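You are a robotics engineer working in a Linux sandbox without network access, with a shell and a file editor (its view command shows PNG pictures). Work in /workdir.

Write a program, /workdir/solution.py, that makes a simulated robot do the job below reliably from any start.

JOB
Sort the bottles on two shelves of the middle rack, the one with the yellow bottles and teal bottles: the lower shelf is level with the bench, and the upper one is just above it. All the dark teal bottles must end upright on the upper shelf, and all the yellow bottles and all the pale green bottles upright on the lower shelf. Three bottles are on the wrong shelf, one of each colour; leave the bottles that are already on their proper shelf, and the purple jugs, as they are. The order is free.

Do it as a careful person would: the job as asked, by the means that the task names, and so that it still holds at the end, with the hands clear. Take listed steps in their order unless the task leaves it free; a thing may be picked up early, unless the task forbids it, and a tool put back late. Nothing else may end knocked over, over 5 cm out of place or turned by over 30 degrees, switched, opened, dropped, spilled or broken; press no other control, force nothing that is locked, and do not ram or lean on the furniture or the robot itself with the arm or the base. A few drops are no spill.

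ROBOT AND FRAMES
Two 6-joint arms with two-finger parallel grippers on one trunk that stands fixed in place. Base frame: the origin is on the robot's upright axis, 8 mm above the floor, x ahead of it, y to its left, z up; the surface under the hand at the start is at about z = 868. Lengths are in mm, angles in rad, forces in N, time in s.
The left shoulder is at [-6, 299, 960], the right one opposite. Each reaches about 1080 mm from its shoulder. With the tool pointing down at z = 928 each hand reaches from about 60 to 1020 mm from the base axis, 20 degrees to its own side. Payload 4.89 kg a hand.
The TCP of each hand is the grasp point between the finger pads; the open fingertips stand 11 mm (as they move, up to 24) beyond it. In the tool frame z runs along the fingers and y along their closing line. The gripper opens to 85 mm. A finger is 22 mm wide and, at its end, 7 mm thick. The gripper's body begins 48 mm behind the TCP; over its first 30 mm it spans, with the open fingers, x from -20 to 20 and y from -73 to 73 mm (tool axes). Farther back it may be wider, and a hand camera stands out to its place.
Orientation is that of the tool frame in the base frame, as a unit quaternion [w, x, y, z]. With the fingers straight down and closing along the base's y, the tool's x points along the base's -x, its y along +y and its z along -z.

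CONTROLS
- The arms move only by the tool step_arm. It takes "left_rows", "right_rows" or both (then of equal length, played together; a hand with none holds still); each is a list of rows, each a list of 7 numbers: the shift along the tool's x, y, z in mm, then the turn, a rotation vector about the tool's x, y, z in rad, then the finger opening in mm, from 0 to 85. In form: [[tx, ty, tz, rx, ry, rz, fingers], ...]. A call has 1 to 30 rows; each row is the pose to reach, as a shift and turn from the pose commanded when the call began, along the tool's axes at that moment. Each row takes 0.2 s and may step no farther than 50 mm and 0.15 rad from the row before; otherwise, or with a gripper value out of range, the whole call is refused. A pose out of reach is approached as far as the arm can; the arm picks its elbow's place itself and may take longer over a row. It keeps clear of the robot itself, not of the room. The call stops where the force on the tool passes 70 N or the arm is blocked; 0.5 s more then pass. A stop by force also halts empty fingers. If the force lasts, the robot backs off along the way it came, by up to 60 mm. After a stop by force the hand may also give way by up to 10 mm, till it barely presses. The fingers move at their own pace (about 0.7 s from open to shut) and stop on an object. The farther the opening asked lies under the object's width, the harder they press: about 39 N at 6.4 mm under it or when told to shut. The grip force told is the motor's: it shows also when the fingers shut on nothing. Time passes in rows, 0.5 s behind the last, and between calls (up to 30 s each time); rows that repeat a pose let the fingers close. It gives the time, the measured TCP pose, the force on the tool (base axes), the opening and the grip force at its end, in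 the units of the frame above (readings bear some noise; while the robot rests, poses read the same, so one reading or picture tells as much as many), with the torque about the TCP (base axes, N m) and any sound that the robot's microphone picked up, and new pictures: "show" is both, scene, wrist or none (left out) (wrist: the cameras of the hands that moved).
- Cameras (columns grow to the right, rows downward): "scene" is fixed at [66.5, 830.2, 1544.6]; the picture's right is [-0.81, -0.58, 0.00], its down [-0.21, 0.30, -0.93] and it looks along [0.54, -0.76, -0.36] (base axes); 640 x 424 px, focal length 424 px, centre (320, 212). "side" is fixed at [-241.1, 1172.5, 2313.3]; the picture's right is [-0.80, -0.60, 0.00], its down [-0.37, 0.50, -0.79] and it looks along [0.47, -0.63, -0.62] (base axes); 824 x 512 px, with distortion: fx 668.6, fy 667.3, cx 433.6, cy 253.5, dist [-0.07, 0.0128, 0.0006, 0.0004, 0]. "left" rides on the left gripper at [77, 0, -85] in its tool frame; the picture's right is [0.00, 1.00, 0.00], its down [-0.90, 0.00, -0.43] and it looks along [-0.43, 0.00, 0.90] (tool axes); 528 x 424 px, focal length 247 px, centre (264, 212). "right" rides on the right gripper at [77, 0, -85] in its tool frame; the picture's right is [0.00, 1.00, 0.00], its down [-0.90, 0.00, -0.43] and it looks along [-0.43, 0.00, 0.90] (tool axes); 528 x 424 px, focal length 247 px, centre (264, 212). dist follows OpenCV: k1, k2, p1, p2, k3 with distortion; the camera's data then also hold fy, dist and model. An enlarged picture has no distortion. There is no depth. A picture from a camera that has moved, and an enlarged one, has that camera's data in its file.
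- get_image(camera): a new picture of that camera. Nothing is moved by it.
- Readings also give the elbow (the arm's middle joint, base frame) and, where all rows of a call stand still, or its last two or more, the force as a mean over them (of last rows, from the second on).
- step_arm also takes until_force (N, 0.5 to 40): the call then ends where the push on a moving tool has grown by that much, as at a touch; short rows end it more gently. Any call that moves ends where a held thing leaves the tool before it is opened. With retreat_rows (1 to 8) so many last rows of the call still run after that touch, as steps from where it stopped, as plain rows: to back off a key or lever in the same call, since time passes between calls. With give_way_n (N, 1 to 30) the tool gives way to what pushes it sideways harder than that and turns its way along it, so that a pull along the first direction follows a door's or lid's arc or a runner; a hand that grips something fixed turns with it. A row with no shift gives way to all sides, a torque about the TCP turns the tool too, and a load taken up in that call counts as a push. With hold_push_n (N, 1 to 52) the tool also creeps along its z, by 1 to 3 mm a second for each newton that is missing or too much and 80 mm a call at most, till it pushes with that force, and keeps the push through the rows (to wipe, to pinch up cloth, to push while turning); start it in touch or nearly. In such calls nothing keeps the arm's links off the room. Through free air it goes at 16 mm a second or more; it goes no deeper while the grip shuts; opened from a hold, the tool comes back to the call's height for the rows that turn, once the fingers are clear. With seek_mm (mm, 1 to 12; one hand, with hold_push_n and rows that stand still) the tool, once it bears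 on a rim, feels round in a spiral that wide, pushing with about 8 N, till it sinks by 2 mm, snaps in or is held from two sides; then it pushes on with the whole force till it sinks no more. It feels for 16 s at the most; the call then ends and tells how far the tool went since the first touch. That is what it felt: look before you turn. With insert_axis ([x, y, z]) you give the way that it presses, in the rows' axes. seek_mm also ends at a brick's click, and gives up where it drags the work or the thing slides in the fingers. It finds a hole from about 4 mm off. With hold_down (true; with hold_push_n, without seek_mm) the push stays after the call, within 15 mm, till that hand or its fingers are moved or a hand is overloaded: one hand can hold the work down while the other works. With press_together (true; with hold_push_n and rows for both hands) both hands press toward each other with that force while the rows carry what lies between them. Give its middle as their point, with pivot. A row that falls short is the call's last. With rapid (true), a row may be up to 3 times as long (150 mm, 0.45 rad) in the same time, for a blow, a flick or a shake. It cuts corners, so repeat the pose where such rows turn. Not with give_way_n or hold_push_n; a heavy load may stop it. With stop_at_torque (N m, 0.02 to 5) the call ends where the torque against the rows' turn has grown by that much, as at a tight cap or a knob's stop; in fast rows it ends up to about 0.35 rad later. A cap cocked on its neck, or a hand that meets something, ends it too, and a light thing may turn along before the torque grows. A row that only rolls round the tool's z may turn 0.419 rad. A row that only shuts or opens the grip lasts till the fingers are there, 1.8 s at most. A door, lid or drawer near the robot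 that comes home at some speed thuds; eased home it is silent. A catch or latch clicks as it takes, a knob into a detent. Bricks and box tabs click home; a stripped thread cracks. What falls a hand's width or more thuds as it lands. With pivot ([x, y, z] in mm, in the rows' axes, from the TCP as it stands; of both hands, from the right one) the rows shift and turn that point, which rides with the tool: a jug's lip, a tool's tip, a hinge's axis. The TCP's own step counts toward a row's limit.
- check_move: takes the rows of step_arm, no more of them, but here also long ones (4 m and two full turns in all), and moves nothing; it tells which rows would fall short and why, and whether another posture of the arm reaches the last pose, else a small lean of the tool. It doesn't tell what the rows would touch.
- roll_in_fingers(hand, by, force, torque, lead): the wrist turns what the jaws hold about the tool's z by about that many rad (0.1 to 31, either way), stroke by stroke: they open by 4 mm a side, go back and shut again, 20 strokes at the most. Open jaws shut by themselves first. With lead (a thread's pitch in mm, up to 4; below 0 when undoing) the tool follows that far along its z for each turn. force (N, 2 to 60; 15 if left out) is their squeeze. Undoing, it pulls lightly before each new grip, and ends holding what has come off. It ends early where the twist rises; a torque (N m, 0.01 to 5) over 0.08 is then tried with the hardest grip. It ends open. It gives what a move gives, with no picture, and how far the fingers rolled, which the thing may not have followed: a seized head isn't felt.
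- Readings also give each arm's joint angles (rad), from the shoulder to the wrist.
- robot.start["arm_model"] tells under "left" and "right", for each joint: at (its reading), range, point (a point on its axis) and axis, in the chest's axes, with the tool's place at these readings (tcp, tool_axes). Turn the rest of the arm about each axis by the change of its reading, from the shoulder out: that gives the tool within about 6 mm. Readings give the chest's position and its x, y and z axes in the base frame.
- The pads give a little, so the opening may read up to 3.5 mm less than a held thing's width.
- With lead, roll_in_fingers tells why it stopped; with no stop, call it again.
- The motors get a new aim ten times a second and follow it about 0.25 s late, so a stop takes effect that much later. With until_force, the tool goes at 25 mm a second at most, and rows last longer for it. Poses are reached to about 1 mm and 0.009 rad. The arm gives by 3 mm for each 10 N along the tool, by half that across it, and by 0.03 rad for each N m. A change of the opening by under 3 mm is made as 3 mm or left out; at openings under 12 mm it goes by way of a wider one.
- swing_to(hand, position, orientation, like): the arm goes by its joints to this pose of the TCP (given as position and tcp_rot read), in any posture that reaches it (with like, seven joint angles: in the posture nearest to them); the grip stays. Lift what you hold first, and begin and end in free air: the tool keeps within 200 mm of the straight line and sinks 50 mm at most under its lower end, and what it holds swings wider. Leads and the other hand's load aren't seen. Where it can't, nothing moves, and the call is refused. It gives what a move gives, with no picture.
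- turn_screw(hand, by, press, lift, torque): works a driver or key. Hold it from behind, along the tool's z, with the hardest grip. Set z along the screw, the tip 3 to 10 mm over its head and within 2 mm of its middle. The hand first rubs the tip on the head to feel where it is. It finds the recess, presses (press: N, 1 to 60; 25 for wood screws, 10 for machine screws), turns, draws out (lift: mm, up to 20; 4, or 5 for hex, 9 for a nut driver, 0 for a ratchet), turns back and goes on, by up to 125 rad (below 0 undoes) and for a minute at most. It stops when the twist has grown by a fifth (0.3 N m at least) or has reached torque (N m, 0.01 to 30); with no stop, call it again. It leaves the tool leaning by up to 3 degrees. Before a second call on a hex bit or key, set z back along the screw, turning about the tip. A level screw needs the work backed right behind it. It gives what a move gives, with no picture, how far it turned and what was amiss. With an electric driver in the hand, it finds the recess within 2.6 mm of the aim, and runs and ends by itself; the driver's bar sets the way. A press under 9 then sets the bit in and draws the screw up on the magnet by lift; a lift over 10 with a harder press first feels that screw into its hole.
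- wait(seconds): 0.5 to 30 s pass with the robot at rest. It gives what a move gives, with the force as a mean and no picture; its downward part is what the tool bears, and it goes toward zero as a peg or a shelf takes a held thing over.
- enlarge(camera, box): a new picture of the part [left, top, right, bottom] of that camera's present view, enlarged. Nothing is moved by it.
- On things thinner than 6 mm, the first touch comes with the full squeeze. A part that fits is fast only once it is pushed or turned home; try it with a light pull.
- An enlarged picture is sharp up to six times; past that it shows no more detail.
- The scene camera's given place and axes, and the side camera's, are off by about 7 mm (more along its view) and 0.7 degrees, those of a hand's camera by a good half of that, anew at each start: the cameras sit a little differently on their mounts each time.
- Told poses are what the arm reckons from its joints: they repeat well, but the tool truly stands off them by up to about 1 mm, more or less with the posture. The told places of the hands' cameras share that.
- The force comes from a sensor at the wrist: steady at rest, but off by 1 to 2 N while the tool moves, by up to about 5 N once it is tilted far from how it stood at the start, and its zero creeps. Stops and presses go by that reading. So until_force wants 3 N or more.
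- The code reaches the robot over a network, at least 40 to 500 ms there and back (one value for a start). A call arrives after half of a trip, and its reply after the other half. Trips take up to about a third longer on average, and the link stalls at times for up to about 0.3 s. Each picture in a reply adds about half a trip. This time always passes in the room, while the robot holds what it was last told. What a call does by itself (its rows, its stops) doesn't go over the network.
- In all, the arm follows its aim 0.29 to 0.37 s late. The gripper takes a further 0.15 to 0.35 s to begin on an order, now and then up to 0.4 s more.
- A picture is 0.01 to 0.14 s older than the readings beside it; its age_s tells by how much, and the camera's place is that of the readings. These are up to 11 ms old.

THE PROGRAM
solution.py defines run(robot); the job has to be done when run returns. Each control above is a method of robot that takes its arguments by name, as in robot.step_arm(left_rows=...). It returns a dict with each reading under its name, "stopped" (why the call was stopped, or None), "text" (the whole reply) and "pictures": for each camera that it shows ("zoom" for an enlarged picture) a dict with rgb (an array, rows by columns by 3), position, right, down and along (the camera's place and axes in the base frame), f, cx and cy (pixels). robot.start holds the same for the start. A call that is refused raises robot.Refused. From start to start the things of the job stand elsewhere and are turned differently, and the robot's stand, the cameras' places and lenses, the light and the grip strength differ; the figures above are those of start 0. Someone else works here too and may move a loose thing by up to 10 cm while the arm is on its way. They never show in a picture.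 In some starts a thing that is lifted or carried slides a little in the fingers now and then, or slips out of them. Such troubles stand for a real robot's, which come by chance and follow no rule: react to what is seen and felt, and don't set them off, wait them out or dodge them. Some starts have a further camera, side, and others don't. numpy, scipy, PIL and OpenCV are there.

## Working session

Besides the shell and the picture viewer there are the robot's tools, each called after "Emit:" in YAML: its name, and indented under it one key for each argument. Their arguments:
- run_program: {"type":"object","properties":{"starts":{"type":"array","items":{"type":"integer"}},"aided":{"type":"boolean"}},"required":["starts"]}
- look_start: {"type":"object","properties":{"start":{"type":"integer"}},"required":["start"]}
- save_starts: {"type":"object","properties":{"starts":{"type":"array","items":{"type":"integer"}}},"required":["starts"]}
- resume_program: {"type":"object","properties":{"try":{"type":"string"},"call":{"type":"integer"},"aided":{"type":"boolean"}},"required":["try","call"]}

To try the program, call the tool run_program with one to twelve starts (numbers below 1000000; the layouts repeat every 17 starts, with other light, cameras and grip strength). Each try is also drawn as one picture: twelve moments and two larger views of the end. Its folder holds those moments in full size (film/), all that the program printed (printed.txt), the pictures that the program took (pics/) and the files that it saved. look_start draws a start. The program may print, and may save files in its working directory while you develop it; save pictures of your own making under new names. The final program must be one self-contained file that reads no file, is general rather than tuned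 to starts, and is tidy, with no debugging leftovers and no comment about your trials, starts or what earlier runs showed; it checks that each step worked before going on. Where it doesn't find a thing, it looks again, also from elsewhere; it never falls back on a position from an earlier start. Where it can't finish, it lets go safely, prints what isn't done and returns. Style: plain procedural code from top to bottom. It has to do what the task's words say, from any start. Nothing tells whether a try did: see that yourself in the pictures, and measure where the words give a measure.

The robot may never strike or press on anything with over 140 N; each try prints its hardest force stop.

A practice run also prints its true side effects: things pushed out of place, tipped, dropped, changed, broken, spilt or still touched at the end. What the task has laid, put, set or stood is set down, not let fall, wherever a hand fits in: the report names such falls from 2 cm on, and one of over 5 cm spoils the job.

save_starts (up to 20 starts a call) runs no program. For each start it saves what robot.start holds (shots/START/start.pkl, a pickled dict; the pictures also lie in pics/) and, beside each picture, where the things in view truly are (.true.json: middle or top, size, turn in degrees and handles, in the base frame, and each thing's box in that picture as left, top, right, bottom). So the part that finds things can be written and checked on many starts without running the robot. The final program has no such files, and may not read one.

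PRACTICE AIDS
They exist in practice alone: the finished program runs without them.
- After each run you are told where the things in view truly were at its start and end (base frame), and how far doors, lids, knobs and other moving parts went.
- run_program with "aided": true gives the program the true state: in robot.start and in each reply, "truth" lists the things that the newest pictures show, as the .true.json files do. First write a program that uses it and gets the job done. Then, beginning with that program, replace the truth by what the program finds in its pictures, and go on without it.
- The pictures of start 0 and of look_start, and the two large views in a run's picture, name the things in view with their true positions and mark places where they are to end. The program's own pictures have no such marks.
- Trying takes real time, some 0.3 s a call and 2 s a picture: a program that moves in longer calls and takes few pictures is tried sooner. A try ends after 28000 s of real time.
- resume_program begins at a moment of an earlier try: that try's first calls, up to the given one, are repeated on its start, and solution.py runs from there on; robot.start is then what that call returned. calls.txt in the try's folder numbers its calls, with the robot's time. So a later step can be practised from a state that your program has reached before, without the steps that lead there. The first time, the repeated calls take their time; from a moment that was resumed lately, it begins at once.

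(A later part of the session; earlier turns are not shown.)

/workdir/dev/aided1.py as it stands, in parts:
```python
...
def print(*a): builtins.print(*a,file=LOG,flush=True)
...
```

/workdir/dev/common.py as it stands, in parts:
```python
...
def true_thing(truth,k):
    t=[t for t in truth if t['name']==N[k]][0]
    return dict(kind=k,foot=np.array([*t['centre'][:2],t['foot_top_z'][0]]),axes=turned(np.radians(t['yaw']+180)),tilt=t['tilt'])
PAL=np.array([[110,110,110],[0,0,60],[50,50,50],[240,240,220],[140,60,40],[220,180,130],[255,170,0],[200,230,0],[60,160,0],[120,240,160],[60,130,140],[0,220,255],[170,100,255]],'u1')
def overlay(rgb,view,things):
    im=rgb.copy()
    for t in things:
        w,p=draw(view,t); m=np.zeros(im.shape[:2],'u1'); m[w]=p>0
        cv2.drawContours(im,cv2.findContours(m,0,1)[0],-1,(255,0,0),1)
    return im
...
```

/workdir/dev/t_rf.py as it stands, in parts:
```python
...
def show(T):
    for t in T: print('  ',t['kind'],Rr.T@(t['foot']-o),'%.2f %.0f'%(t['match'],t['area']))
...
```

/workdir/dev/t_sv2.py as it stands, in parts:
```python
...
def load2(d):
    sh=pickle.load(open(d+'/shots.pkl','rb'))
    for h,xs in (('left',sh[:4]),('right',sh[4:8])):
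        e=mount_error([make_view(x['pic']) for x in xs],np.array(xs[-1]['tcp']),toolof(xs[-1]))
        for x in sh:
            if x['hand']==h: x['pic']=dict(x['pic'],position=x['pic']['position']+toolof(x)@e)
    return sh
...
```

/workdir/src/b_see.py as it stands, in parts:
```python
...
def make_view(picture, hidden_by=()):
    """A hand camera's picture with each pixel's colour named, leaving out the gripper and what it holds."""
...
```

Emit:
run_program:
  starts: [0,11,13,16,18,19,21,22,23,24,25,27]
  aided: true

```text
start 0: the program ran to its end; ended at 289 s after 152 calls; force stops 0; side effects: none; picture: runs/012_start0/film.png
truly, at the start (base frame, mm): bathroom cleaner bottle middle [769.0, -9.0, 1355.0], turned 180.0 degrees; centre rack third shelf top [894.0, -79.0, 868.0], turned -92.0 degrees; toilet cleaner bottle middle [793.0, 108.0, 962.0], turned -98.0 degrees; centre rack fourth shelf top [894.0, -79.0, 1242.0], turned -92.0 degrees; bleach bottle middle [772.0, -234.0, 1343.0], turned -144.0 degrees; price card middle [709.0, 143.0, 1575.0], turned -92.0 degrees; toilet cleaner cap middle [766.0, 185.0, 1436.0], turned -95.0 degrees; bathroom cleaner cap middle [769.0, -9.0, 1468.0], turned 180.0 degrees; toilet cleaner bottle middle [764.0, 165.0, 1336.0], turned -95.0 degrees; price card middle [693.0, -389.0, 1576.0], turned -92.0 degrees; bleach cap middle [772.0, -234.0, 1438.0], turned -144.0 degrees; lemon washing powder box middle [740.0, 29.0, 1706.0], turned -92.0 degrees
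truly, at the end (base frame, mm): bathroom cleaner bottle middle [811.0, 154.0, 981.0], turned 179.0 degrees; centre rack third shelf top [894.0, -79.0, 868.0], turned -92.0 degrees; toilet cleaner bottle middle [805.0, -146.0, 1336.0], turned -175.0 degrees; centre rack fourth shelf top [894.0, -79.0, 1242.0], turned -92.0 degrees; bleach bottle middle [782.0, -70.0, 969.0], turned -147.0 degrees; price card middle [690.0, -492.0, 1207.0], turned -92.0 degrees; floor cleaner jug middle [752.0, -423.0, 1364.0], turned -100.0 degrees; price card middle [693.0, -389.0, 1576.0], turned -92.0 degrees; floor cleaner cap middle [753.0, -417.0, 1481.0], turned -100.0 degrees; spray bottle trigger middle [601.0, -718.0, 1094.0], turned to -0.0 degrees (shut 0.0, open 20.0); toilet cleaner cap middle [779.0, 315.0, 1436.0], turned -96.0 degrees; price card middle [713.0, 301.0, 1206.0], turned -92.0 degrees; toilet cleaner bottle middle [777.0, 295.0, 1336.0], turned -96.0 degrees; lavender washing powder box middle [728.0, -439.0, 1706.0], turned -92.0 degrees
truly, parts that move: spray bottle trigger turns from 0 (shut) to 20 (open) degrees: -0 at the start, -0 to -0 on the way, -0 at the end
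Trying again: no shelf was felt under the teal bottle
Done: the green bottle stands on the lower shelf.
Done: the yellow bottle stands on the lower shelf.
Done: the teal bottle stands on the upper shelf.

start 11: the program ran to its end; ended at 294 s after 154 calls; force stops 0; side effects: none; picture: runs/012_start11/film.png
truly, at the start (base frame, mm): bathroom cleaner bottle middle [771.0, 118.0, 1370.0], turned 50.0 degrees; centre rack third shelf top [893.0, -6.0, 883.0], turned -88.0 degrees; toilet cleaner bottle middle [779.0, 174.0, 976.0], turned -94.0 degrees; centre rack fourth shelf top [893.0, -6.0, 1257.0], turned -88.0 degrees; bleach bottle middle [800.0, -173.0, 1357.0], turned -18.0 degrees; price card middle [692.0, 203.0, 1589.0], turned -88.0 degrees; toilet cleaner cap middle [746.0, 249.0, 1451.0], turned -91.0 degrees; bathroom cleaner cap middle [771.0, 118.0, 1482.0], turned 50.0 degrees; price card middle [714.0, -330.0, 1590.0], turned -88.0 degrees; toilet cleaner bottle middle [746.0, 228.0, 1350.0], turned -91.0 degrees; bleach cap middle [800.0, -173.0, 1452.0], turned -18.0 degrees; lemon washing powder box middle [731.0, 91.0, 1720.0], turned -88.0 degrees; lavender washing powder box middle [727.0, 244.0, 1720.0], turned -87.0 degrees
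truly, at the end (base frame, mm): bathroom cleaner bottle middle [786.0, 150.0, 996.0], turned 9.0 degrees; centre rack third shelf top [893.0, -6.0, 883.0], turned -88.0 degrees; toilet cleaner bottle middle [788.0, -62.0, 1350.0], turned -174.0 degrees; centre rack fourth shelf top [893.0, -6.0, 1257.0], turned -88.0 degrees; bleach bottle middle [778.0, -1.0, 983.0], turned -8.0 degrees; price card middle [718.0, -432.0, 1222.0], turned -88.0 degrees; toilet cleaner cap middle [750.0, 379.0, 1451.0], turned -92.0 degrees; price card middle [686.0, 361.0, 1220.0], turned -88.0 degrees; toilet cleaner bottle middle [750.0, 359.0, 1350.0], turned -92.0 degrees; spray bottle trigger middle [646.0, -664.0, 1108.0], turned to -0.0 degrees (shut 0.0, open 20.0); floor cleaner jug middle [776.0, -359.0, 1378.0], turned -96.0 degrees; price card middle [714.0, -330.0, 1590.0], turned -88.0 degrees; floor cleaner cap middle [777.0, -353.0, 1496.0], turned -96.0 degrees; toilet cleaner cap middle [746.0, 249.0, 1451.0], turned -91.0 degrees; toilet cleaner bottle middle [746.0, 228.0, 1350.0], turned -91.0 degrees; lavender washing powder box middle [719.0, 398.0, 1720.0], turned -88.0 degrees
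truly, parts that move: spray bottle trigger turns from 0 (shut) to 20 (open) degrees: -0 at the start, -0 to -0 on the way, -0 at the end
Done: the green bottle stands on the lower shelf.
Done: the yellow bottle stands on the lower shelf.
Done: the teal bottle stands on the upper shelf.

start 13: the program ran to its end; ended at 261 s after 148 calls; force stops 0; side effects: none; picture: runs/012_start13/film.png
truly, at the start (base frame, mm): bathroom cleaner bottle middle [791.0, 103.0, 1360.0], turned 141.0 degrees; centre rack third shelf top [879.0, 11.0, 873.0], turned -87.0 degrees; toilet cleaner bottle middle [764.0, 190.0, 966.0], turned -93.0 degrees; bleach bottle middle [788.0, -157.0, 1347.0], turned -17.0 degrees; price card middle [677.0, 219.0, 1580.0], turned -87.0 degrees; toilet cleaner cap middle [731.0, 265.0, 1441.0], turned -90.0 degrees; price card middle [702.0, -314.0, 1580.0], turned -87.0 degrees; toilet cleaner bottle middle [731.0, 244.0, 1340.0], turned -90.0 degrees; bleach cap middle [788.0, -157.0, 1443.0], turned -17.0 degrees; lemon washing powder box middle [726.0, -46.0, 1710.0], turned -87.0 degrees; lemon washing powder box middle [732.0, -200.0, 1710.0], turned -87.0 degrees; toilet cleaner cap middle [734.0, 395.0, 1441.0], turned -91.0 degrees; lavender washing powder box middle [712.0, 260.0, 1710.0], turned -87.0 degrees
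truly, at the end (base frame, mm): bathroom cleaner bottle middle [780.0, 220.0, 986.0], turned 148.0 degrees; centre rack third shelf top [879.0, 11.0, 873.0], turned -87.0 degrees; toilet cleaner bottle middle [768.0, -33.0, 1340.0], turned -171.0 degrees; centre rack fourth shelf top [879.0, 11.0, 1247.0], turned -87.0 degrees; bleach bottle middle [762.0, -5.0, 973.0], turned -12.0 degrees; toilet cleaner cap middle [734.0, 395.0, 1441.0], turned -91.0 degrees; price card middle [670.0, 376.0, 1211.0], turned -87.0 degrees; toilet cleaner bottle middle [734.0, 375.0, 1340.0], turned -91.0 degrees; price card middle [707.0, -416.0, 1212.0], turned -87.0 degrees; spray bottle trigger middle [637.0, -649.0, 1098.0], turned to -0.0 degrees (shut 0.0, open 20.0); floor cleaner jug middle [765.0, -342.0, 1368.0], turned -95.0 degrees; price card middle [702.0, -314.0, 1580.0], turned -87.0 degrees; floor cleaner cap middle [765.0, -337.0, 1486.0], turned -95.0 degrees; toilet cleaner cap middle [731.0, 265.0, 1441.0], turned -90.0 degrees; toilet cleaner bottle middle [731.0, 244.0, 1340.0], turned -90.0 degrees; lavender washing powder box middle [703.0, 414.0, 1710.0], turned -87.0 degrees
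truly, parts that move: spray bottle trigger turns from 0 (shut) to 20 (open) degrees: -0 at the start, -0 to -0 on the way, -0 at the end
Done: the green bottle stands on the lower shelf.
Done: the yellow bottle stands on the lower shelf.
Done: the teal bottle stands on the upper shelf.

start 16: the program ran to its end; ended at 288 s after 176 calls; force stops 0; side effects: none; picture: runs/012_start16/film.png
truly, at the start (base frame, mm): bathroom cleaner bottle middle [912.0, -56.0, 1360.0], turned -124.0 degrees; centre rack third shelf top [1001.0, -180.0, 873.0], turned -93.0 degrees; toilet cleaner bottle middle [906.0, -14.0, 966.0], turned -92.0 degrees; centre rack fourth shelf top [1001.0, -180.0, 1247.0], turned -93.0 degrees; bleach bottle middle [948.0, -334.0, 1347.0], turned -57.0 degrees
truly, at the end (base frame, mm): bathroom cleaner bottle middle [913.0, -32.0, 986.0], turned -176.0 degrees; centre rack third shelf top [1001.0, -180.0, 873.0], turned -93.0 degrees; toilet cleaner bottle middle [882.0, -255.0, 1340.0], turned -176.0 degrees; bleach bottle middle [927.0, -183.0, 973.0], turned -60.0 degrees; price card middle [786.0, -588.0, 1212.0], turned -93.0 degrees; price card middle [791.0, -486.0, 1580.0], turned -93.0 degrees; floor cleaner jug middle [850.0, -520.0, 1368.0], turned -101.0 degrees; floor cleaner cap middle [851.0, -515.0, 1486.0], turned -101.0 degrees
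Done: the green bottle stands on the lower shelf.
Done: the yellow bottle stands on the lower shelf.
Done: the teal bottle stands on the upper shelf.

start 18: the program ran to its end; ended at 264 s after 143 calls; force stops 0; side effects: none; picture: runs/012_start18/film.png
truly, at the start (base frame, mm): bathroom cleaner bottle middle [741.0, -160.0, 1355.0], turned 76.0 degrees; centre rack third shelf top [897.0, -225.0, 868.0], turned -91.0 degrees; toilet cleaner bottle middle [802.0, -61.0, 961.0], turned 126.0 degrees; centre rack fourth shelf top [897.0, -225.0, 1242.0], turned -91.0 degrees; bleach bottle middle [851.0, -380.0, 1342.0], turned -82.0 degrees; price card middle [711.0, 152.0, 1205.0], turned -91.0 degrees; toilet cleaner bottle middle [774.0, 147.0, 1335.0], turned -95.0 degrees; bathroom cleaner cap middle [769.0, 162.0, 1093.0], turned -87.0 degrees; toilet cleaner cap middle [776.0, 167.0, 1436.0], turned -95.0 degrees; measuring jug middle [637.0, 454.0, 940.0], turned -91.0 degrees; toilet cleaner bottle middle [763.0, 16.0, 1335.0], turned -94.0 degrees; bathroom cleaner bottle middle [769.0, 162.0, 981.0], turned -87.0 degrees; toilet cleaner cap middle [765.0, 37.0, 1436.0], turned -94.0 degrees
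truly, at the end (base frame, mm): bathroom cleaner bottle middle [782.0, 0.0, 981.0], turned 86.0 degrees; centre rack third shelf top [897.0, -225.0, 868.0], turned -91.0 degrees; toilet cleaner bottle middle [807.0, -315.0, 1335.0], turned 179.0 degrees; centre rack fourth shelf top [897.0, -225.0, 1242.0], turned -91.0 degrees; bleach bottle middle [802.0, -226.0, 968.0], turned -85.0 degrees; price card middle [700.0, -539.0, 1575.0], turned -91.0 degrees; floor cleaner jug middle [761.0, -571.0, 1363.0], turned -99.0 degrees; floor cleaner cap middle [761.0, -566.0, 1481.0], turned -99.0 degrees; price card middle [699.0, -641.0, 1207.0], turned -91.0 degrees; lavender washing powder box middle [736.0, -587.0, 1705.0], turned -91.0 degrees; lemon washing powder box middle [736.0, -427.0, 1705.0], turned -90.0 degrees; toilet cleaner cap middle [828.0, -315.0, 1436.0], turned 179.0 degrees
Done: the green bottle stands on the lower shelf.
Done: the yellow bottle stands on the lower shelf.
Done: the teal bottle stands on the upper shelf.

start 19: the program ran to its end; ended at 256 s after 126 calls; force stops 0; side effects: none; picture: runs/012_start19/film.png
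truly, at the start (base frame, mm): bathroom cleaner bottle middle [737.0, 157.0, 1370.0], turned 107.0 degrees; centre rack third shelf top [879.0, 106.0, 883.0], turned -83.0 degrees; toilet cleaner bottle middle [740.0, 257.0, 976.0], turned -121.0 degrees; bleach bottle middle [800.0, -69.0, 1357.0], turned -13.0 degrees; price card middle [739.0, -334.0, 1222.0], turned -83.0 degrees; floor cleaner jug middle [791.0, -256.0, 1378.0], turned -91.0 degrees; price card middle [662.0, 297.0, 1589.0], turned -83.0 degrees; spray bottle trigger middle [686.0, -571.0, 1108.0], turned to -0.0 degrees (shut 0.0, open 20.0); bleach cap middle [843.0, -278.0, 1078.0], turned -43.0 degrees; floor cleaner cap middle [788.0, -68.0, 1122.0], turned -91.0 degrees; sponge middle [635.0, -151.0, 899.0]; bathroom cleaner cap middle [737.0, 157.0, 1482.0], turned 107.0 degrees; floor cleaner cap middle [791.0, -250.0, 1496.0], turned -91.0 degrees; toilet cleaner cap middle [712.0, 347.0, 1451.0], turned -86.0 degrees; bleach bottle middle [843.0, -278.0, 983.0], turned -43.0 degrees; floor cleaner jug middle [788.0, -74.0, 1004.0], turned -91.0 degrees
truly, at the end (base frame, mm): bathroom cleaner bottle middle [755.0, 312.0, 996.0], turned 101.0 degrees; centre rack third shelf top [879.0, 106.0, 883.0], turned -83.0 degrees; toilet cleaner bottle middle [783.0, -47.0, 1350.0], turned -166.0 degrees; bleach bottle middle [764.0, 85.0, 983.0], turned -31.0 degrees; toilet cleaner cap middle [706.0, 478.0, 1451.0], turned -87.0 degrees; price card middle [643.0, 454.0, 1220.0], turned -83.0 degrees; toilet cleaner bottle middle [707.0, 457.0, 1350.0], turned -87.0 degrees; toilet cleaner cap middle [712.0, 347.0, 1451.0], turned -86.0 degrees; toilet cleaner bottle middle [714.0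, 327.0, 1350.0], turned -86.0 degrees; price card middle [662.0, 297.0, 1589.0], turned -83.0 degrees; spray bottle trigger middle [686.0, -571.0, 1108.0], turned to -0.0 degrees (shut 0.0, open 20.0); bathroom cleaner cap middle [700.0, 472.0, 1108.0], turned -79.0 degrees; lavender washing powder box middle [673.0, 494.0, 1720.0], turned -83.0 degrees; price card middle [739.0, -334.0, 1222.0], turned -83.0 degrees
truly, parts that move: spray bottle trigger turns from 0 (shut) to 20 (open) degrees: -0 at the start, -0 to -0 on the way, -0 at the end
Done: the green bottle stands on the lower shelf.
Done: the yellow bottle stands on the lower shelf.
Done: the teal bottle stands on the upper shelf.

start 21: the program ran to its end; ended at 274 s after 148 calls; force stops 0; side effects: none; picture: runs/012_start21/film.png
truly, at the start (base frame, mm): bathroom cleaner bottle middle [755.0, 82.0, 1369.0], turned -51.0 degrees; centre rack third shelf top [882.0, -52.0, 882.0], turned -92.0 degrees; toilet cleaner bottle middle [781.0, 135.0, 976.0], turned -98.0 degrees; centre rack fourth shelf top [882.0, -52.0, 1256.0], turned -92.0 degrees; bleach bottle middle [800.0, -212.0, 1357.0], turned 125.0 degrees; price card middle [696.0, 170.0, 1589.0], turned -92.0 degrees; bathroom cleaner cap middle [755.0, 82.0, 1482.0], turned -51.0 degrees; price card middle [681.0, -363.0, 1590.0], turned -92.0 degrees; toilet cleaner cap middle [753.0, 212.0, 1450.0], turned -95.0 degrees; toilet cleaner bottle middle [752.0, 192.0, 1350.0], turned -95.0 degrees; lemon washing powder box middle [728.0, 56.0, 1720.0], turned -92.0 degrees; lavender washing powder box middle [734.0, 209.0, 1720.0], turned -91.0 degrees
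truly, at the end (base frame, mm): bathroom cleaner bottle middle [783.0, 169.0, 995.0], turned -65.0 degrees; centre rack third shelf top [882.0, -52.0, 882.0], turned -92.0 degrees; toilet cleaner bottle middle [773.0, -68.0, 1350.0], turned -176.0 degrees; centre rack fourth shelf top [882.0, -52.0, 1256.0], turned -92.0 degrees; bleach bottle middle [770.0, -56.0, 983.0], turned 116.0 degrees; price card middle [678.0, -465.0, 1221.0], turned -92.0 degrees; floor cleaner jug middle [741.0, -396.0, 1378.0], turned -100.0 degrees; floor cleaner cap middle [742.0, -390.0, 1495.0], turned -100.0 degrees; price card middle [681.0, -363.0, 1590.0], turned -92.0 degrees; spray bottle trigger middle [590.0, -691.0, 1108.0], turned to -0.0 degrees (shut 0.0, open 20.0); price card middle [701.0, 328.0, 1220.0], turned -92.0 degrees; toilet cleaner cap middle [767.0, 342.0, 1450.0], turned -96.0 degrees; toilet cleaner bottle middle [765.0, 322.0, 1350.0], turned -96.0 degrees; lavender washing powder box middle [716.0, -412.0, 1720.0], turned -92.0 degrees
truly, parts that move: spray bottle trigger turns from 0 (shut) to 20 (open) degrees: -0 at the start, -0 to -0 on the way, -0 at the end
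Done: the green bottle stands on the lower shelf.
Done: the yellow bottle stands on the lower shelf.
Done: the teal bottle stands on the upper shelf.

start 22: the program ran to its end; ended at 233 s after 126 calls; force stops 0; side effects: none; picture: runs/012_start22/film.png
truly, at the start (base frame, mm): bathroom cleaner bottle middle [788.0, 78.0, 1357.0], turned -48.0 degrees; centre rack third shelf top [881.0, -14.0, 870.0], turned -88.0 degrees; toilet cleaner bottle middle [752.0, 159.0, 964.0], turned -155.0 degrees; centre rack fourth shelf top [881.0, -14.0, 1244.0], turned -88.0 degrees; bleach bottle middle [787.0, -181.0, 1345.0], turned -18.0 degrees; price card middle [681.0, 196.0, 1577.0], turned -88.0 degrees; toilet cleaner cap middle [735.0, 242.0, 1438.0], turned -91.0 degrees; price card middle [700.0, -337.0, 1578.0], turned -88.0 degrees; toilet cleaner bottle middle [735.0, 221.0, 1338.0], turned -91.0 degrees; bleach cap middle [787.0, -181.0, 1440.0], turned -18.0 degrees; lavender washing powder box middle [716.0, 237.0, 1707.0], turned -87.0 degrees; toilet cleaner cap middle [740.0, 372.0, 1438.0], turned -92.0 degrees; bathroom cleaner cap middle [788.0, 78.0, 1470.0], turned -48.0 degrees; lemon washing powder box middle [720.0, 84.0, 1707.0], turned -89.0 degrees
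truly, at the end (base frame, mm): bathroom cleaner bottle middle [788.0, 5.0, 983.0], turned -83.0 degrees; toilet cleaner bottle middle [760.0, 52.0, 1338.0], turned 178.0 degrees; centre rack fourth shelf top [881.0, -14.0, 1244.0], turned -88.0 degrees; bleach bottle middle [755.0, 140.0, 971.0], turned -7.0 degrees; price card middle [703.0, -439.0, 1209.0], turned -88.0 degrees; toilet cleaner cap middle [740.0, 372.0, 1438.0], turned -92.0 degrees; price card middle [676.0, 354.0, 1208.0], turned -88.0 degrees; toilet cleaner bottle middle [740.0, 352.0, 1338.0], turned -92.0 degrees; floor cleaner jug middle [762.0, -366.0, 1366.0], turned -96.0 degrees; price card middle [700.0, -337.0, 1578.0], turned -88.0 degrees; floor cleaner cap middle [762.0, -361.0, 1483.0], turned -96.0 degrees; spray bottle trigger middle [630.0, -671.0, 1095.0], turned to -0.0 degrees (shut 0.0, open 20.0); toilet cleaner cap middle [735.0, 242.0, 1438.0], turned -91.0 degrees; lavender washing powder box middle [709.0, 391.0, 1707.0], turned -88.0 degrees; toilet cleaner bottle middle [735.0, 221.0, 1338.0], turned -91.0 degrees
truly, parts that move: spray bottle trigger turns from 0 (shut) to 20 (open) degrees: -0 at the start, -0 to -0 on the way, -0 at the end
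Done: the green bottle stands on the lower shelf.
Done: the yellow bottle stands on the lower shelf.
Done: the teal bottle stands on the upper shelf.

start 23: the program ran to its end; ended at 243 s after 146 calls; force stops 0; side effects: none; picture: runs/012_start23/film.png
truly, at the start (base frame, mm): bathroom cleaner bottle middle [725.0, 133.0, 1358.0], turned 146.0 degrees; centre rack third shelf top [888.0, 79.0, 871.0], turned -86.0 degrees; toilet cleaner bottle middle [757.0, 285.0, 964.0], turned 105.0 degrees; centre rack fourth shelf top [888.0, 79.0, 1245.0], turned -86.0 degrees; bleach bottle middle [746.0, -92.0, 1345.0], turned -164.0 degrees; price card middle [680.0, 280.0, 1577.0], turned -86.0 degrees; bleach cap middle [746.0, -92.0, 1440.0], turned -164.0 degrees; price card middle [720.0, -251.0, 1578.0], turned -86.0 degrees; bathroom cleaner cap middle [725.0, 133.0, 1470.0], turned 146.0 degrees; toilet cleaner cap middle [732.0, 328.0, 1438.0], turned -89.0 degrees; floor cleaner cap middle [783.0, -273.0, 1484.0], turned -94.0 degrees; toilet cleaner bottle middle [733.0, 307.0, 1338.0], turned -89.0 degrees; lemon washing powder box middle [746.0, -137.0, 1708.0], turned -85.0 degrees
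truly, at the end (base frame, mm): bathroom cleaner bottle middle [779.0, 305.0, 984.0], turned 173.0 degrees; centre rack third shelf top [888.0, 79.0, 871.0], turned -86.0 degrees; toilet cleaner bottle middle [775.0, -40.0, 1338.0], turned 11.0 degrees; bleach bottle middle [767.0, 80.0, 971.0], turned -165.0 degrees; toilet cleaner cap middle [732.0, 459.0, 1438.0], turned -90.0 degrees; price card middle [668.0, 438.0, 1208.0], turned -86.0 degrees; toilet cleaner bottle middle [732.0, 438.0, 1338.0], turned -90.0 degrees; toilet cleaner cap middle [732.0, 328.0, 1438.0], turned -89.0 degrees; toilet cleaner bottle middle [733.0, 307.0, 1338.0], turned -89.0 degrees; spray bottle trigger middle [663.0, -588.0, 1096.0], turned to -0.0 degrees (shut 0.0, open 20.0); price card middle [727.0, -354.0, 1210.0], turned -86.0 degrees; price card middle [680.0, 280.0, 1577.0], turned -86.0 degrees; lavender washing powder box middle [700.0, 476.0, 1708.0], turned -86.0 degrees; bathroom cleaner cap middle [726.0, 453.0, 1096.0], turned -82.0 degrees; floor cleaner jug middle [783.0, -278.0, 1366.0], turned -94.0 degrees; price card middle [720.0, -251.0, 1578.0], turned -86.0 degrees
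truly, parts that move: spray bottle trigger turns from 0 (shut) to 20 (open) degrees: -0 at the start, -0 to -0 on the way, -0 at the end
Done: the green bottle stands on the lower shelf.
Done: the yellow bottle stands on the lower shelf.
Done: the teal bottle stands on the upper shelf.

start 24: the program ran to its end; ended at 280 s after 156 calls; force stops 0; side effects: none; picture: runs/012_start24/film.png
truly, at the start (base frame, mm): bathroom cleaner bottle middle [753.0, 89.0, 1355.0], turned -148.0 degrees; centre rack third shelf top [884.0, -26.0, 868.0], turned -89.0 degrees; toilet cleaner bottle middle [770.0, 140.0, 961.0], turned -82.0 degrees; centre rack fourth shelf top [884.0, -26.0, 1242.0], turned -89.0 degrees; bleach bottle middle [822.0, -183.0, 1342.0], turned 105.0 degrees; price card middle [688.0, 187.0, 1575.0], turned -89.0 degrees; toilet cleaner cap middle [743.0, 232.0, 1436.0], turned -92.0 degrees; price card middle [697.0, -346.0, 1575.0], turned -89.0 degrees; bathroom cleaner cap middle [753.0, 89.0, 1467.0], turned -148.0 degrees; toilet cleaner bottle middle [742.0, 211.0, 1335.0], turned -92.0 degrees; toilet cleaner cap middle [750.0, 362.0, 1436.0], turned -93.0 degrees; lavender washing powder box middle [724.0, 228.0, 1705.0], turned -88.0 degrees
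truly, at the end (base frame, mm): bathroom cleaner bottle middle [784.0, 194.0, 981.0], turned -175.0 degrees; centre rack third shelf top [884.0, -26.0, 868.0], turned -89.0 degrees; toilet cleaner bottle middle [767.0, -61.0, 1335.0], turned -173.0 degrees; centre rack fourth shelf top [884.0, -26.0, 1242.0], turned -89.0 degrees; bleach bottle middle [763.0, -33.0, 968.0], turned 91.0 degrees; price card middle [699.0, -448.0, 1207.0], turned -89.0 degrees; toilet cleaner cap middle [750.0, 362.0, 1436.0], turned -93.0 degrees; floor cleaner jug middle [758.0, -376.0, 1363.0], turned -97.0 degrees; price card middle [697.0, -346.0, 1575.0], turned -89.0 degrees; price card middle [686.0, 345.0, 1206.0], turned -89.0 degrees; floor cleaner cap middle [759.0, -371.0, 1481.0], turned -97.0 degrees; toilet cleaner bottle middle [749.0, 342.0, 1335.0], turned -93.0 degrees; spray bottle trigger middle [621.0, -678.0, 1093.0], turned to -0.0 degrees (shut 0.0, open 20.0); toilet cleaner cap middle [743.0, 232.0, 1436.0], turned -92.0 degrees; lavender washing powder box middle [720.0, 382.0, 1705.0], turned -89.0 degrees; lavender washing powder box middle [735.0, -393.0, 1705.0], turned -90.0 degrees
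truly, parts that move: spray bottle trigger turns from 0 (shut) to 20 (open) degrees: -0 at the start, -0 to -0 on the way, -0 at the end
Done: the green bottle stands on the lower shelf.
Done: the yellow bottle stands on the lower shelf.
Done: the teal bottle stands on the upper shelf.

start 25: the program ran to its end; ended at 255 s after 148 calls; force stops 0; side effects: none; picture: runs/012_start25/film.png
truly, at the start (base frame, mm): bathroom cleaner bottle middle [830.0, 163.0, 1364.0], turned -57.0 degrees; centre rack third shelf top [936.0, 62.0, 877.0], turned -85.0 degrees; toilet cleaner bottle middle [811.0, 220.0, 970.0], turned -171.0 degrees; bleach bottle middle [843.0, -103.0, 1351.0], turned 33.0 degrees; price card middle [783.0, -373.0, 1216.0], turned -85.0 degrees; floor cleaner jug middle [837.0, -297.0, 1372.0], turned -93.0 degrees; floor cleaner cap middle [839.0, -109.0, 1116.0], turned -93.0 degrees; sponge middle [684.0, -187.0, 893.0]; bleach cap middle [888.0, -321.0, 1073.0], turned -45.0 degrees; spray bottle trigger middle [722.0, -609.0, 1102.0], turned to -0.0 degrees (shut 0.0, open 20.0); price card middle [724.0, 260.0, 1583.0], turned -85.0 degrees; floor cleaner cap middle [837.0, -291.0, 1490.0], turned -93.0 degrees; bleach cap middle [843.0, -103.0, 1447.0], turned 33.0 degrees; price card middle [773.0, -271.0, 1584.0], turned -85.0 degrees; floor cleaner jug middle [839.0, -115.0, 998.0], turned -93.0 degrees
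truly, at the end (base frame, mm): bathroom cleaner bottle middle [844.0, 75.0, 990.0], turned -81.0 degrees; centre rack third shelf top [936.0, 62.0, 877.0], turned -85.0 degrees; toilet cleaner bottle middle [813.0, 121.0, 1344.0], turned 180.0 degrees; centre rack fourth shelf top [936.0, 62.0, 1251.0], turned -85.0 degrees; bleach bottle middle [803.0, 207.0, 977.0], turned 38.0 degrees; price card middle [710.0, 417.0, 1214.0], turned -85.0 degrees; toilet cleaner cap middle [773.0, 439.0, 1445.0], turned -89.0 degrees; toilet cleaner bottle middle [774.0, 418.0, 1344.0], turned -89.0 degrees; toilet cleaner cap middle [776.0, 308.0, 1445.0], turned -88.0 degrees; spray bottle trigger middle [722.0, -609.0, 1102.0], turned to -0.0 degrees (shut 0.0, open 20.0); price card middle [783.0, -373.0, 1216.0], turned -85.0 degrees; toilet cleaner bottle middle [777.0, 287.0, 1344.0], turned -88.0 degrees; price card middle [724.0, 260.0, 1583.0], turned -85.0 degrees; lavender washing powder box middle [741.0, 456.0, 1714.0], turned -85.0 degrees
truly, parts that move: spray bottle trigger turns from 0 (shut) to 20 (open) degrees: -0 at the start, -0 to -0 on the way, -0 at the end
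Trying again: the yellow bottle is not between the fingers
Trying again: the yellow bottle is not between the fingers
Done: the green bottle stands on the lower shelf.
Done: the yellow bottle stands on the lower shelf.
Done: the teal bottle stands on the upper shelf.

start 27: the program ran to its end; ended at 260 s after 129 calls; force stops 0; side effects: none; picture: runs/012_start27/film.png
truly, at the start (base frame, mm): bathroom cleaner bottle middle [744.0, 157.0, 1369.0], turned -167.0 degrees; centre rack third shelf top [875.0, 29.0, 882.0], turned -87.0 degrees; toilet cleaner bottle middle [754.0, 229.0, 976.0], turned 159.0 degrees; centre rack fourth shelf top [875.0, 29.0, 1256.0], turned -87.0 degrees; bleach bottle middle [753.0, -137.0, 1357.0], turned 70.0 degrees; price card middle [706.0, -400.0, 1221.0], turned -87.0 degrees; floor cleaner jug middle [763.0, -325.0, 1378.0], turned -95.0 degrees; floor cleaner cap middle [773.0, -138.0, 1121.0], turned -95.0 degrees; bleach cap middle [813.0, -351.0, 1078.0], turned -47.0 degrees; price card middle [672.0, 235.0, 1589.0], turned -87.0 degrees; sponge middle [614.0, -210.0, 898.0]; bleach cap middle [753.0, -137.0, 1452.0], turned 70.0 degrees; floor cleaner cap middle [763.0, -320.0, 1495.0], turned -95.0 degrees; floor cleaner jug middle [772.0, -143.0, 1004.0], turned -95.0 degrees; bathroom cleaner cap middle [744.0, 157.0, 1482.0], turned -167.0 degrees; spray bottle trigger middle [637.0, -632.0, 1107.0], turned to -0.0 degrees (shut 0.0, open 20.0)
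truly, at the end (base frame, mm): bathroom cleaner bottle middle [777.0, 243.0, 995.0], turned -177.0 degrees; centre rack third shelf top [875.0, 29.0, 882.0], turned -87.0 degrees; toilet cleaner bottle middle [759.0, 2.0, 1350.0], turned 170.0 degrees; bleach bottle middle [755.0, 17.0, 983.0], turned 73.0 degrees; toilet cleaner cap middle [727.0, 412.0, 1450.0], turned -91.0 degrees; price card middle [663.0, 393.0, 1220.0], turned -87.0 degrees; toilet cleaner bottle middle [727.0, 392.0, 1350.0], turned -91.0 degrees; price card middle [706.0, -400.0, 1221.0], turned -87.0 degrees; spray bottle trigger middle [637.0, -632.0, 1107.0], turned to -0.0 degrees (shut 0.0, open 20.0); toilet cleaner cap middle [725.0, 282.0, 1450.0], turned -90.0 degrees; floor cleaner jug middle [763.0, -325.0, 1378.0], turned -95.0 degrees; price card middle [700.0, -297.0, 1590.0], turned -87.0 degrees; floor cleaner cap middle [763.0, -320.0, 1495.0], turned -95.0 degrees; toilet cleaner bottle middle [725.0, 261.0, 1350.0], turned -90.0 degrees; bathroom cleaner cap middle [721.0, 407.0, 1108.0], turned -83.0 degrees; lavender washing powder box middle [696.0, 431.0, 1719.0], turned -87.0 degrees
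truly, parts that move: spray bottle trigger turns from 0 (shut) to 20 (open) degrees: -0 at the start, -0 to -0 on the way, -0 at the end
Done: the green bottle stands on the lower shelf.
Done: the yellow bottle stands on the lower shelf.
Done: the teal bottle stands on the upper shelf.
```

```bash
cd /workdir && grep -h -E "STOP|SOUND" runs/012*/log.txt runs/009*/log.txt | cut -c1-250; grep -n -B14 -A6 "lower False" runs/012_start0/log.txt | cut -c1-200; echo; sed -n 4,36p runs/012_start25/log.txt | cut -c1-200
cat > dev/an.py <<'EOF'
import re,sys,glob,numpy as np
np.set_printoptions(suppress=True,linewidth=200,precision=1)
E={};
for d in sorted(sum([glob.glob(a) for a in sys.argv[1:]],[])):
    for l in open(d+'/log.txt'):
        w=l.split()
        m=re.findall(r'(yellow|teal|green)\((-?\d+),(-?\d+),(-?\d+) yaw (-?\d+).*TRUE (-?\d+),(-?\d+),(-?\d+) yaw (-?\d+) tilt (\d+)',l)
        if m and w[1] in('check_hold','look_closely','set_down'):
            k=m[0][0]; v=np.array(m[0][1:],float); e=np.r_[v[:3]-v[4:7],0 if k=='green' else (v[3]-v[7]+90)%180-90,v[8]]
            E.setdefault((w[1],k),[]).append(e)
            if abs(e[2])>7 or e[4]>3 or np.abs(e[:2]).max()>13: print(d[5:],l.strip()[:190])
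for k,v in sorted(E.items()): v=np.array(v); print(k,len(v),'min',v.min(0),'max',v.max(0))
EOF
python3 dev/an.py 'runs/012*' 'runs/009*'
```

```text
23-108 look_closely True green(784,-70,870 yaw 0 up 1.0 m 0.83)  TRUE 782,-70,868 yaw 33 tilt 0 
24-108 next_move {worth:-65.21 thing:teal(793,108,868 yaw 81 up 1.0 m 0.64) hand:right pitch:0.00 yaw:0.13 opening:75.00 must_turn:True spot:799,-145,1245 spot_yaw:0.08}   
25-115 look_closely True teal(790,108,869 yaw 81 up 1.0 m 0.67)  TRUE 793,108,868 yaw 82 tilt 0 
26-115 next_move {worth:-65.29 thing:teal(790,108,869 yaw 81 up 1.0 m 0.67) hand:right pitch:0.00 yaw:0.13 opening:75.00 must_turn:True spot:799,-145,1245 spot_yaw:0.08}   
27-115 best_turn [left -0.17 0.38 -0.72]   TRUE 793,108,868 yaw 82 tilt 0 
28-128 shift_seen [4,0,0 0.74]   
29-130 shift_seen [2,0,2 0.84]   
30-134 shift_seen [-3,-0,5 1.13]   
31-137 shift_seen [-2,2,6 0.73]   
32-137 take hold(slid 0,0,0 bias -2,2,6)  w 33.1 gf 39 Fz 5.3   TRUE 794,108,868 yaw 82 tilt 0 
33-139 shift_seen [-1,-0,1 0.76]   
34-139 check_hold -  w 33.1 gf 39 Fz -0.2 hold(slid -1,0,1 bias -2,2,6)teal(789,108,876 yaw 80 up 1.0 m 0.00)  TRUE 793,108,876 yaw 82 tilt 0 
35-143 shift_seen [-12,0,9 0.54]   
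36-143 check_hold -  w 33.1 gf 38 Fz -2.3 hold(slid -13,0,10 bias -2,2,6)teal(800,100,866 yaw 18 up 1.0 m 0.00)  TRUE 794,104,876 yaw 19 tilt 1 
37:146 lower False   
38-152 let_go 810,115,1053   
39-159 look_closely True teal(789,104,872 yaw 17 up 1.0 m 0.93)  TRUE 795,103,868 yaw 19 tilt 0 
40-159 next_move {worth:-32.45 thing:teal(789,104,872 yaw 17 up 1.0 m 0.93) hand:right pitch:0.00 yaw:0.28 opening:74.99 must_turn:False spot:799,-145,1245 spot_yaw:0.08}   
41-171 shift_seen [-4,2,2 1.15]   
42-173 shift_seen [-4,2,0 1.16]   
43-178 shift_seen [-3,0,2 1.04]   

46 next_move {worth:-75.20 thing:yellow(829,164,1255 yaw 119 up 1.0 m 0.92) hand:left pitch:-0.12 yaw:0.44 opening:85.00 must_turn:False spot:839,76,883 spot_yaw:0.09}   
64 look_closely True yellow(830,161,1255 yaw 124 up 1.0 m 0.87)  TRUE 830,163,1251 yaw 123 tilt 0 
64 next_move {worth:-75.74 thing:yellow(830,161,1255 yaw 124 up 1.0 m 0.87) hand:left pitch:-0.12 yaw:0.44 opening:85.00 must_turn:False spot:839,76,883 spot_yaw:0.09}   
68 shift_seen [-1,-1,1 0.86]   
70 shift_seen [-2,-1,2 0.86]   
72 shift_seen [3,1,4 0.24]   
75 let_go 830,163,1374   
81 look_closely True yellow(831,162,1254 yaw -59 up 1.0 m 0.87)  TRUE 830,163,1251 yaw 123 tilt 0 
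81 next_move {worth:-74.98 thing:yellow(831,162,1254 yaw -59 up 1.0 m 0.87) hand:left pitch:-0.12 yaw:0.44 opening:85.00 must_turn:False spot:839,76,883 spot_yaw:0.09}   
84 shift_seen [0,-0,1 0.87]   
86 shift_seen [0,-0,0 0.85]   
89 shift_seen [4,1,3 0.24]   
92 let_go 831,163,1373   
98 look_closely True yellow(828,161,1256 yaw 124 up 1.0 m 0.85)  TRUE 830,163,1251 yaw 123 tilt 0 
98 next_move {worth:-74.96 thing:yellow(828,161,1256 yaw 124 up 1.0 m 0.85) hand:left pitch:-0.12 yaw:0.44 opening:85.00 must_turn:False spot:839,76,883 spot_yaw:0.09}   
101 shift_seen [-1,0,2 0.86]   
103 shift_seen [-3,0,4 0.86]   
106 shift_seen [2,0,6 0.25]   
108 shift_seen [2,2,8 0.24]   
108 take hold(slid 0,0,0 bias 2,2,8)  w 67.7 gf 36 Fz -0.1   TRUE 831,162,1251 yaw 122 tilt 0 
110 shift_seen [-1,-0,1 0.26]   
110 check_hold -  w 67.7 gf 37 Fz -6.1 hold(slid -1,0,1 bias 2,2,8)yellow(829,161,1274 yaw 124 up 1.0 m 0.00)  TRUE 832,162,1270 yaw 122 tilt 0 
114 shift_seen [-0,0,-2 0.48]   
114 check_hold -  w 67.7 gf 36 Fz -6.2 hold(slid -1,0,-1 bias 2,2,8)yellow(647,76,1295 yaw 124 up 1.0 m 0.00)  TRUE 651,77,1291 yaw 123 tilt 1 
119 check_spot True   TRUE 655,-97,949 yaw 97 tilt 0 
121 shift_seen [0,0,0 0.57]   
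121 check_hold -  w 67.7 gf 36 Fz -5.6 hold(slid -1,0,-1 bias 2,2,8)yellow(650,60,924 yaw 104 up 1.0 m 0.00)  TRUE 654,59,920 yaw 103 tilt 0 
126 shift_seen [-3,0,1 0.24]   
126 check_hold -  w 66.6 gf 35 Fz -5.5 hold(slid -1,0,-1 bias 2,2,8)yellow(840,75,899 yaw 104 up 1.0 m 0.00)  TRUE 844,75,893 yaw 99 tilt 0 
128 lower True   
132 set_down yellow(840,75,884 yaw 104 up 1.0 m 0.00)   TRUE 844,75,877 yaw 99 tilt 0 
137 look_closely True yellow(842,73,881 yaw 101 up 1.0 m 0.85)  TRUE 844,75,877 yaw 99 tilt 0 
137 next_move {worth:-25.44 thing:teal(805,220,881 yaw 8 up 1.0 m 0.89) hand:left pitch:0.00 yaw:0.14 opening:75.00 must_turn:False spot:810,118,1255 spot_yaw:-0.01}   
012_start0 143 check_hold -  w 33.1 gf 38 Fz -2.3 hold(slid -13,0,10 bias -2,2,6)teal(800,100,866 yaw 18 up 1.0 m 0.00)  TRUE 794,104,876 yaw 19 tilt 1
012_start11 188 check_hold -  w 42.8 gf 30 Fz 0.7 hold(slid -46,0,19 bias 2,-0,3)teal(620,84,894 yaw 28 up 1.0 m 0.00)  TRUE 627,87,893 yaw 26 tilt 5
012_start11 196 check_hold -  w 42.8 gf 30 Fz 0.2 hold(slid -46,0,19 bias 2,-0,3)teal(612,-87,1298 yaw 8 up 1.0 m 0.00)  TRUE 619,-86,1296 yaw 6 tilt 5
012_start11 200 check_hold -  w 42.8 gf 31 Fz 0.6 hold(slid -48,0,21 bias 2,-0,3)teal(779,-61,1271 yaw 8 up 1.0 m 0.00)  TRUE 783,-61,1270 yaw 6 tilt 4
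012_start16 79 check_hold -  w 58.4 gf 41 Fz 5.1 hold(slid 1,0,-19 bias -4,-2,28)green(706,-170,914 yaw -2 up 1.0 m 0.00)  TRUE 724,-170,912 yaw 120 tilt 0
012_start18 133 check_hold -  w 32.9 gf 29 Fz -6.2 hold(slid -22,0,16 bias -20,4,20)teal(816,-67,856 yaw -54 up 1.0 m 0.00)  TRUE 802,-61,874 yaw -53 tilt 1
012_start21 136 check_hold -  w 33.2 gf 41 Fz -3.8 hold(slid -10,0,8 bias 0,1,0)teal(781,131,887 yaw 12 up 1.0 m 0.00)  TRUE 776,134,895 yaw 17 tilt 0
012_start21 206 look_closely True yellow(771,86,1258 yaw 101 up 1.0 m 0.98)  TRUE 755,82,1256 yaw 129 tilt 0
012_start21 226 check_hold -  w 66.8 gf 39 Fz -2.7 hold(slid -1,0,0 bias 0,-2,-9)yellow(771,87,1278 yaw 101 up 1.0 m 0.00)  TRUE 756,84,1276 yaw 132 tilt 1
012_start21 230 check_hold -  w 66.8 gf 39 Fz -3.0 hold(slid 0,0,0 bias 0,-2,-9)yellow(603,41,1299 yaw 101 up 1.0 m 0.00)  TRUE 587,39,1296 yaw 132 tilt 1
012_start21 237 check_hold -  w 66.8 gf 39 Fz -3.3 hold(slid 1,0,0 bias 0,-2,-9)yellow(608,176,924 yaw 84 up 1.0 m 0.00)  TRUE 592,177,921 yaw 115 tilt 0
('check_hold', 'green') 72 min [-18.  -2.  -1.   0.   0.] max [3. 2. 6. 0. 3.]
('check_hold', 'teal') 81 min [ -7.  -6. -18.  -7.   0.] max [14.  5.  5.  4.  5.]
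('check_hold', 'yellow') 66 min [-10.  -3.  -6. -31.   0.] max [16.  5.  6. 12.  1.]
('look_closely', 'green') 48 min [-3. -3. -2.  0.  0.] max [3. 4. 5. 0. 0.]
('look_closely', 'teal') 57 min [ -9.  -3.  -3. -10.   0.] max [0. 5. 4. 7. 0.]
('look_closely', 'yellow') 36 min [ -5.  -2.  -3. -28.   0.] max [16.  4.  5.  9.  0.]
('set_down', 'green') 18 min [-10.  -1.   0.   0.   0.] max [3. 2. 7. 0. 0.]
('set_down', 'teal') 23 min [-9. -4. -2. -6.  0.] max [7. 8. 4. 3. 0.]
('set_down', 'yellow') 16 min [ -8.  -2.   0. -31.   0.] max [12.  1.  7. 12.  0.]
```

```bash
cd /workdir && awk '$1>=160 && $1<=216' runs/012_start11/log.txt | cut -c1-200; echo;  awk '$1>=195 && $1<=226' runs/012_start21/log.txt | cut -c1-200; cat > dev/show.py <<'EOF'
exec(open('/workdir/dev/t_sv2.py').read().split("if __name__")[0])
ims=[]
for a in sys.argv[1:]:
    d,k,ts=a.split(':'); sh=load2('/workdir/runs/'+d)
    for t in ts.split(','):
        x=min(sh,key=lambda x:abs(x['t']-float(t))); v=make_view(x['pic']); ims.append(np.vstack([overlay(x['pic']['rgb'],v,[true_thing(x['truth'],k)]),PAL[v['colours']]]))
im=np.hstack(ims); s=min(1,1500/im.shape[1])
cv2.imwrite('/workdir/pics/show.png',cv2.resize(im,None,fx=s,fy=s,interpolation=cv2.INTER_AREA)[...,::-1])
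EOF
python3 dev/show.py 012_start21:yellow:203,206 012_start11:teal:188 012_start25:yellow:72
```

```text
169 shift_seen [2,-0,-1 1.13]   
171 shift_seen [1,0,-1 1.12]   
176 shift_seen [2,0,-1 1.02]   
178 shift_seen [2,-0,3 1.04]   
178 take hold(slid 0,0,0 bias 2,-0,3)  w 46.8 gf 31 Fz 6.1   TRUE 776,169,883 yaw 27 tilt 0 
181 shift_seen [-20,0,1 0.98]   
181 check_hold -  w 46.1 gf 30 Fz 2.4 hold(slid -20,0,1 bias 2,-0,3)teal(774,168,881 yaw 28 up 1.0 m 0.00)  TRUE 776,169,883 yaw 29 tilt 0 
184 shift_seen [-0,0,0 0.92]   
184 check_hold -  w 46.1 gf 30 Fz 0.3 hold(slid -20,0,1 bias 2,-0,3)teal(772,168,901 yaw 28 up 1.0 m 0.00)  TRUE 775,169,903 yaw 29 tilt 0 
188 shift_seen [-26,0,18 0.52]   
188 check_hold -  w 42.8 gf 30 Fz 0.7 hold(slid -46,0,19 bias 2,-0,3)teal(620,84,894 yaw 28 up 1.0 m 0.00)  TRUE 627,87,893 yaw 26 tilt 5 
192 check_spot True   TRUE 613,86,1278 yaw 7 tilt 5 
196 shift_seen [0,-0,0 0.46]   
196 check_hold -  w 42.8 gf 30 Fz 0.2 hold(slid -46,0,19 bias 2,-0,3)teal(612,-87,1298 yaw 8 up 1.0 m 0.00)  TRUE 619,-86,1296 yaw 6 tilt 5 
200 shift_seen [-2,0,2 0.32]   
200 check_hold -  w 42.8 gf 31 Fz 0.6 hold(slid -48,0,21 bias 2,-0,3)teal(779,-61,1271 yaw 8 up 1.0 m 0.00)  TRUE 783,-61,1270 yaw 6 tilt 4 
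202 lower True   
206 set_down teal(779,-62,1257 yaw 8 up 1.0 m 0.00)   TRUE 788,-62,1257 yaw 6 tilt 0 
213 look_closely True teal(785,-61,1257 yaw 4 up 1.0 m 0.97)  TRUE 788,-62,1257 yaw 6 tilt 0 
213 next_move {worth:-78.48 thing:yellow(771,119,1258 yaw 49 up 1.0 m 0.89) hand:right pitch:-0.12 yaw:0.75 opening:71.11 must_turn:False spot:791,149,884 spot_yaw:0.15}   

200 look_closely True teal(767,-68,1257 yaw 0 up 1.0 m 0.98)  TRUE 773,-68,1256 yaw 4 tilt 0 
200 next_move {worth:-89.57 thing:yellow(756,84,1260 yaw -55 up 1.0 m 0.96) hand:right pitch:-0.12 yaw:0.67 opening:85.00 must_turn:False spot:796,109,883 spot_yaw:0.07}   
206 look_closely True yellow(771,86,1258 yaw 101 up 1.0 m 0.98)  TRUE 755,82,1256 yaw 129 tilt 0 
206 next_move {worth:-92.94 thing:yellow(771,86,1258 yaw 101 up 1.0 m 0.98) hand:left pitch:0.00 yaw:0.27 opening:85.00 must_turn:False spot:798,169,883 spot_yaw:-0.03}   
216 shift_seen [-3,-1,-17 0.96]   
218 shift_seen [-2,-1,-16 0.90]   
221 shift_seen [0,-1,-12 0.58]   
224 shift_seen [0,-2,-9 0.57]   
224 take hold(slid 0,0,0 bias 0,-2,-9)  w 66.8 gf 39 Fz 3.4   TRUE 755,84,1256 yaw 132 tilt 0 
226 shift_seen [-1,-0,0 0.56]   
226 check_hold -  w 66.8 gf 39 Fz -2.7 hold(slid -1,0,0 bias 0,-2,-9)yellow(771,87,1278 yaw 101 up 1.0 m 0.00)  TRUE 756,84,1276 yaw 132 tilt 1 
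```

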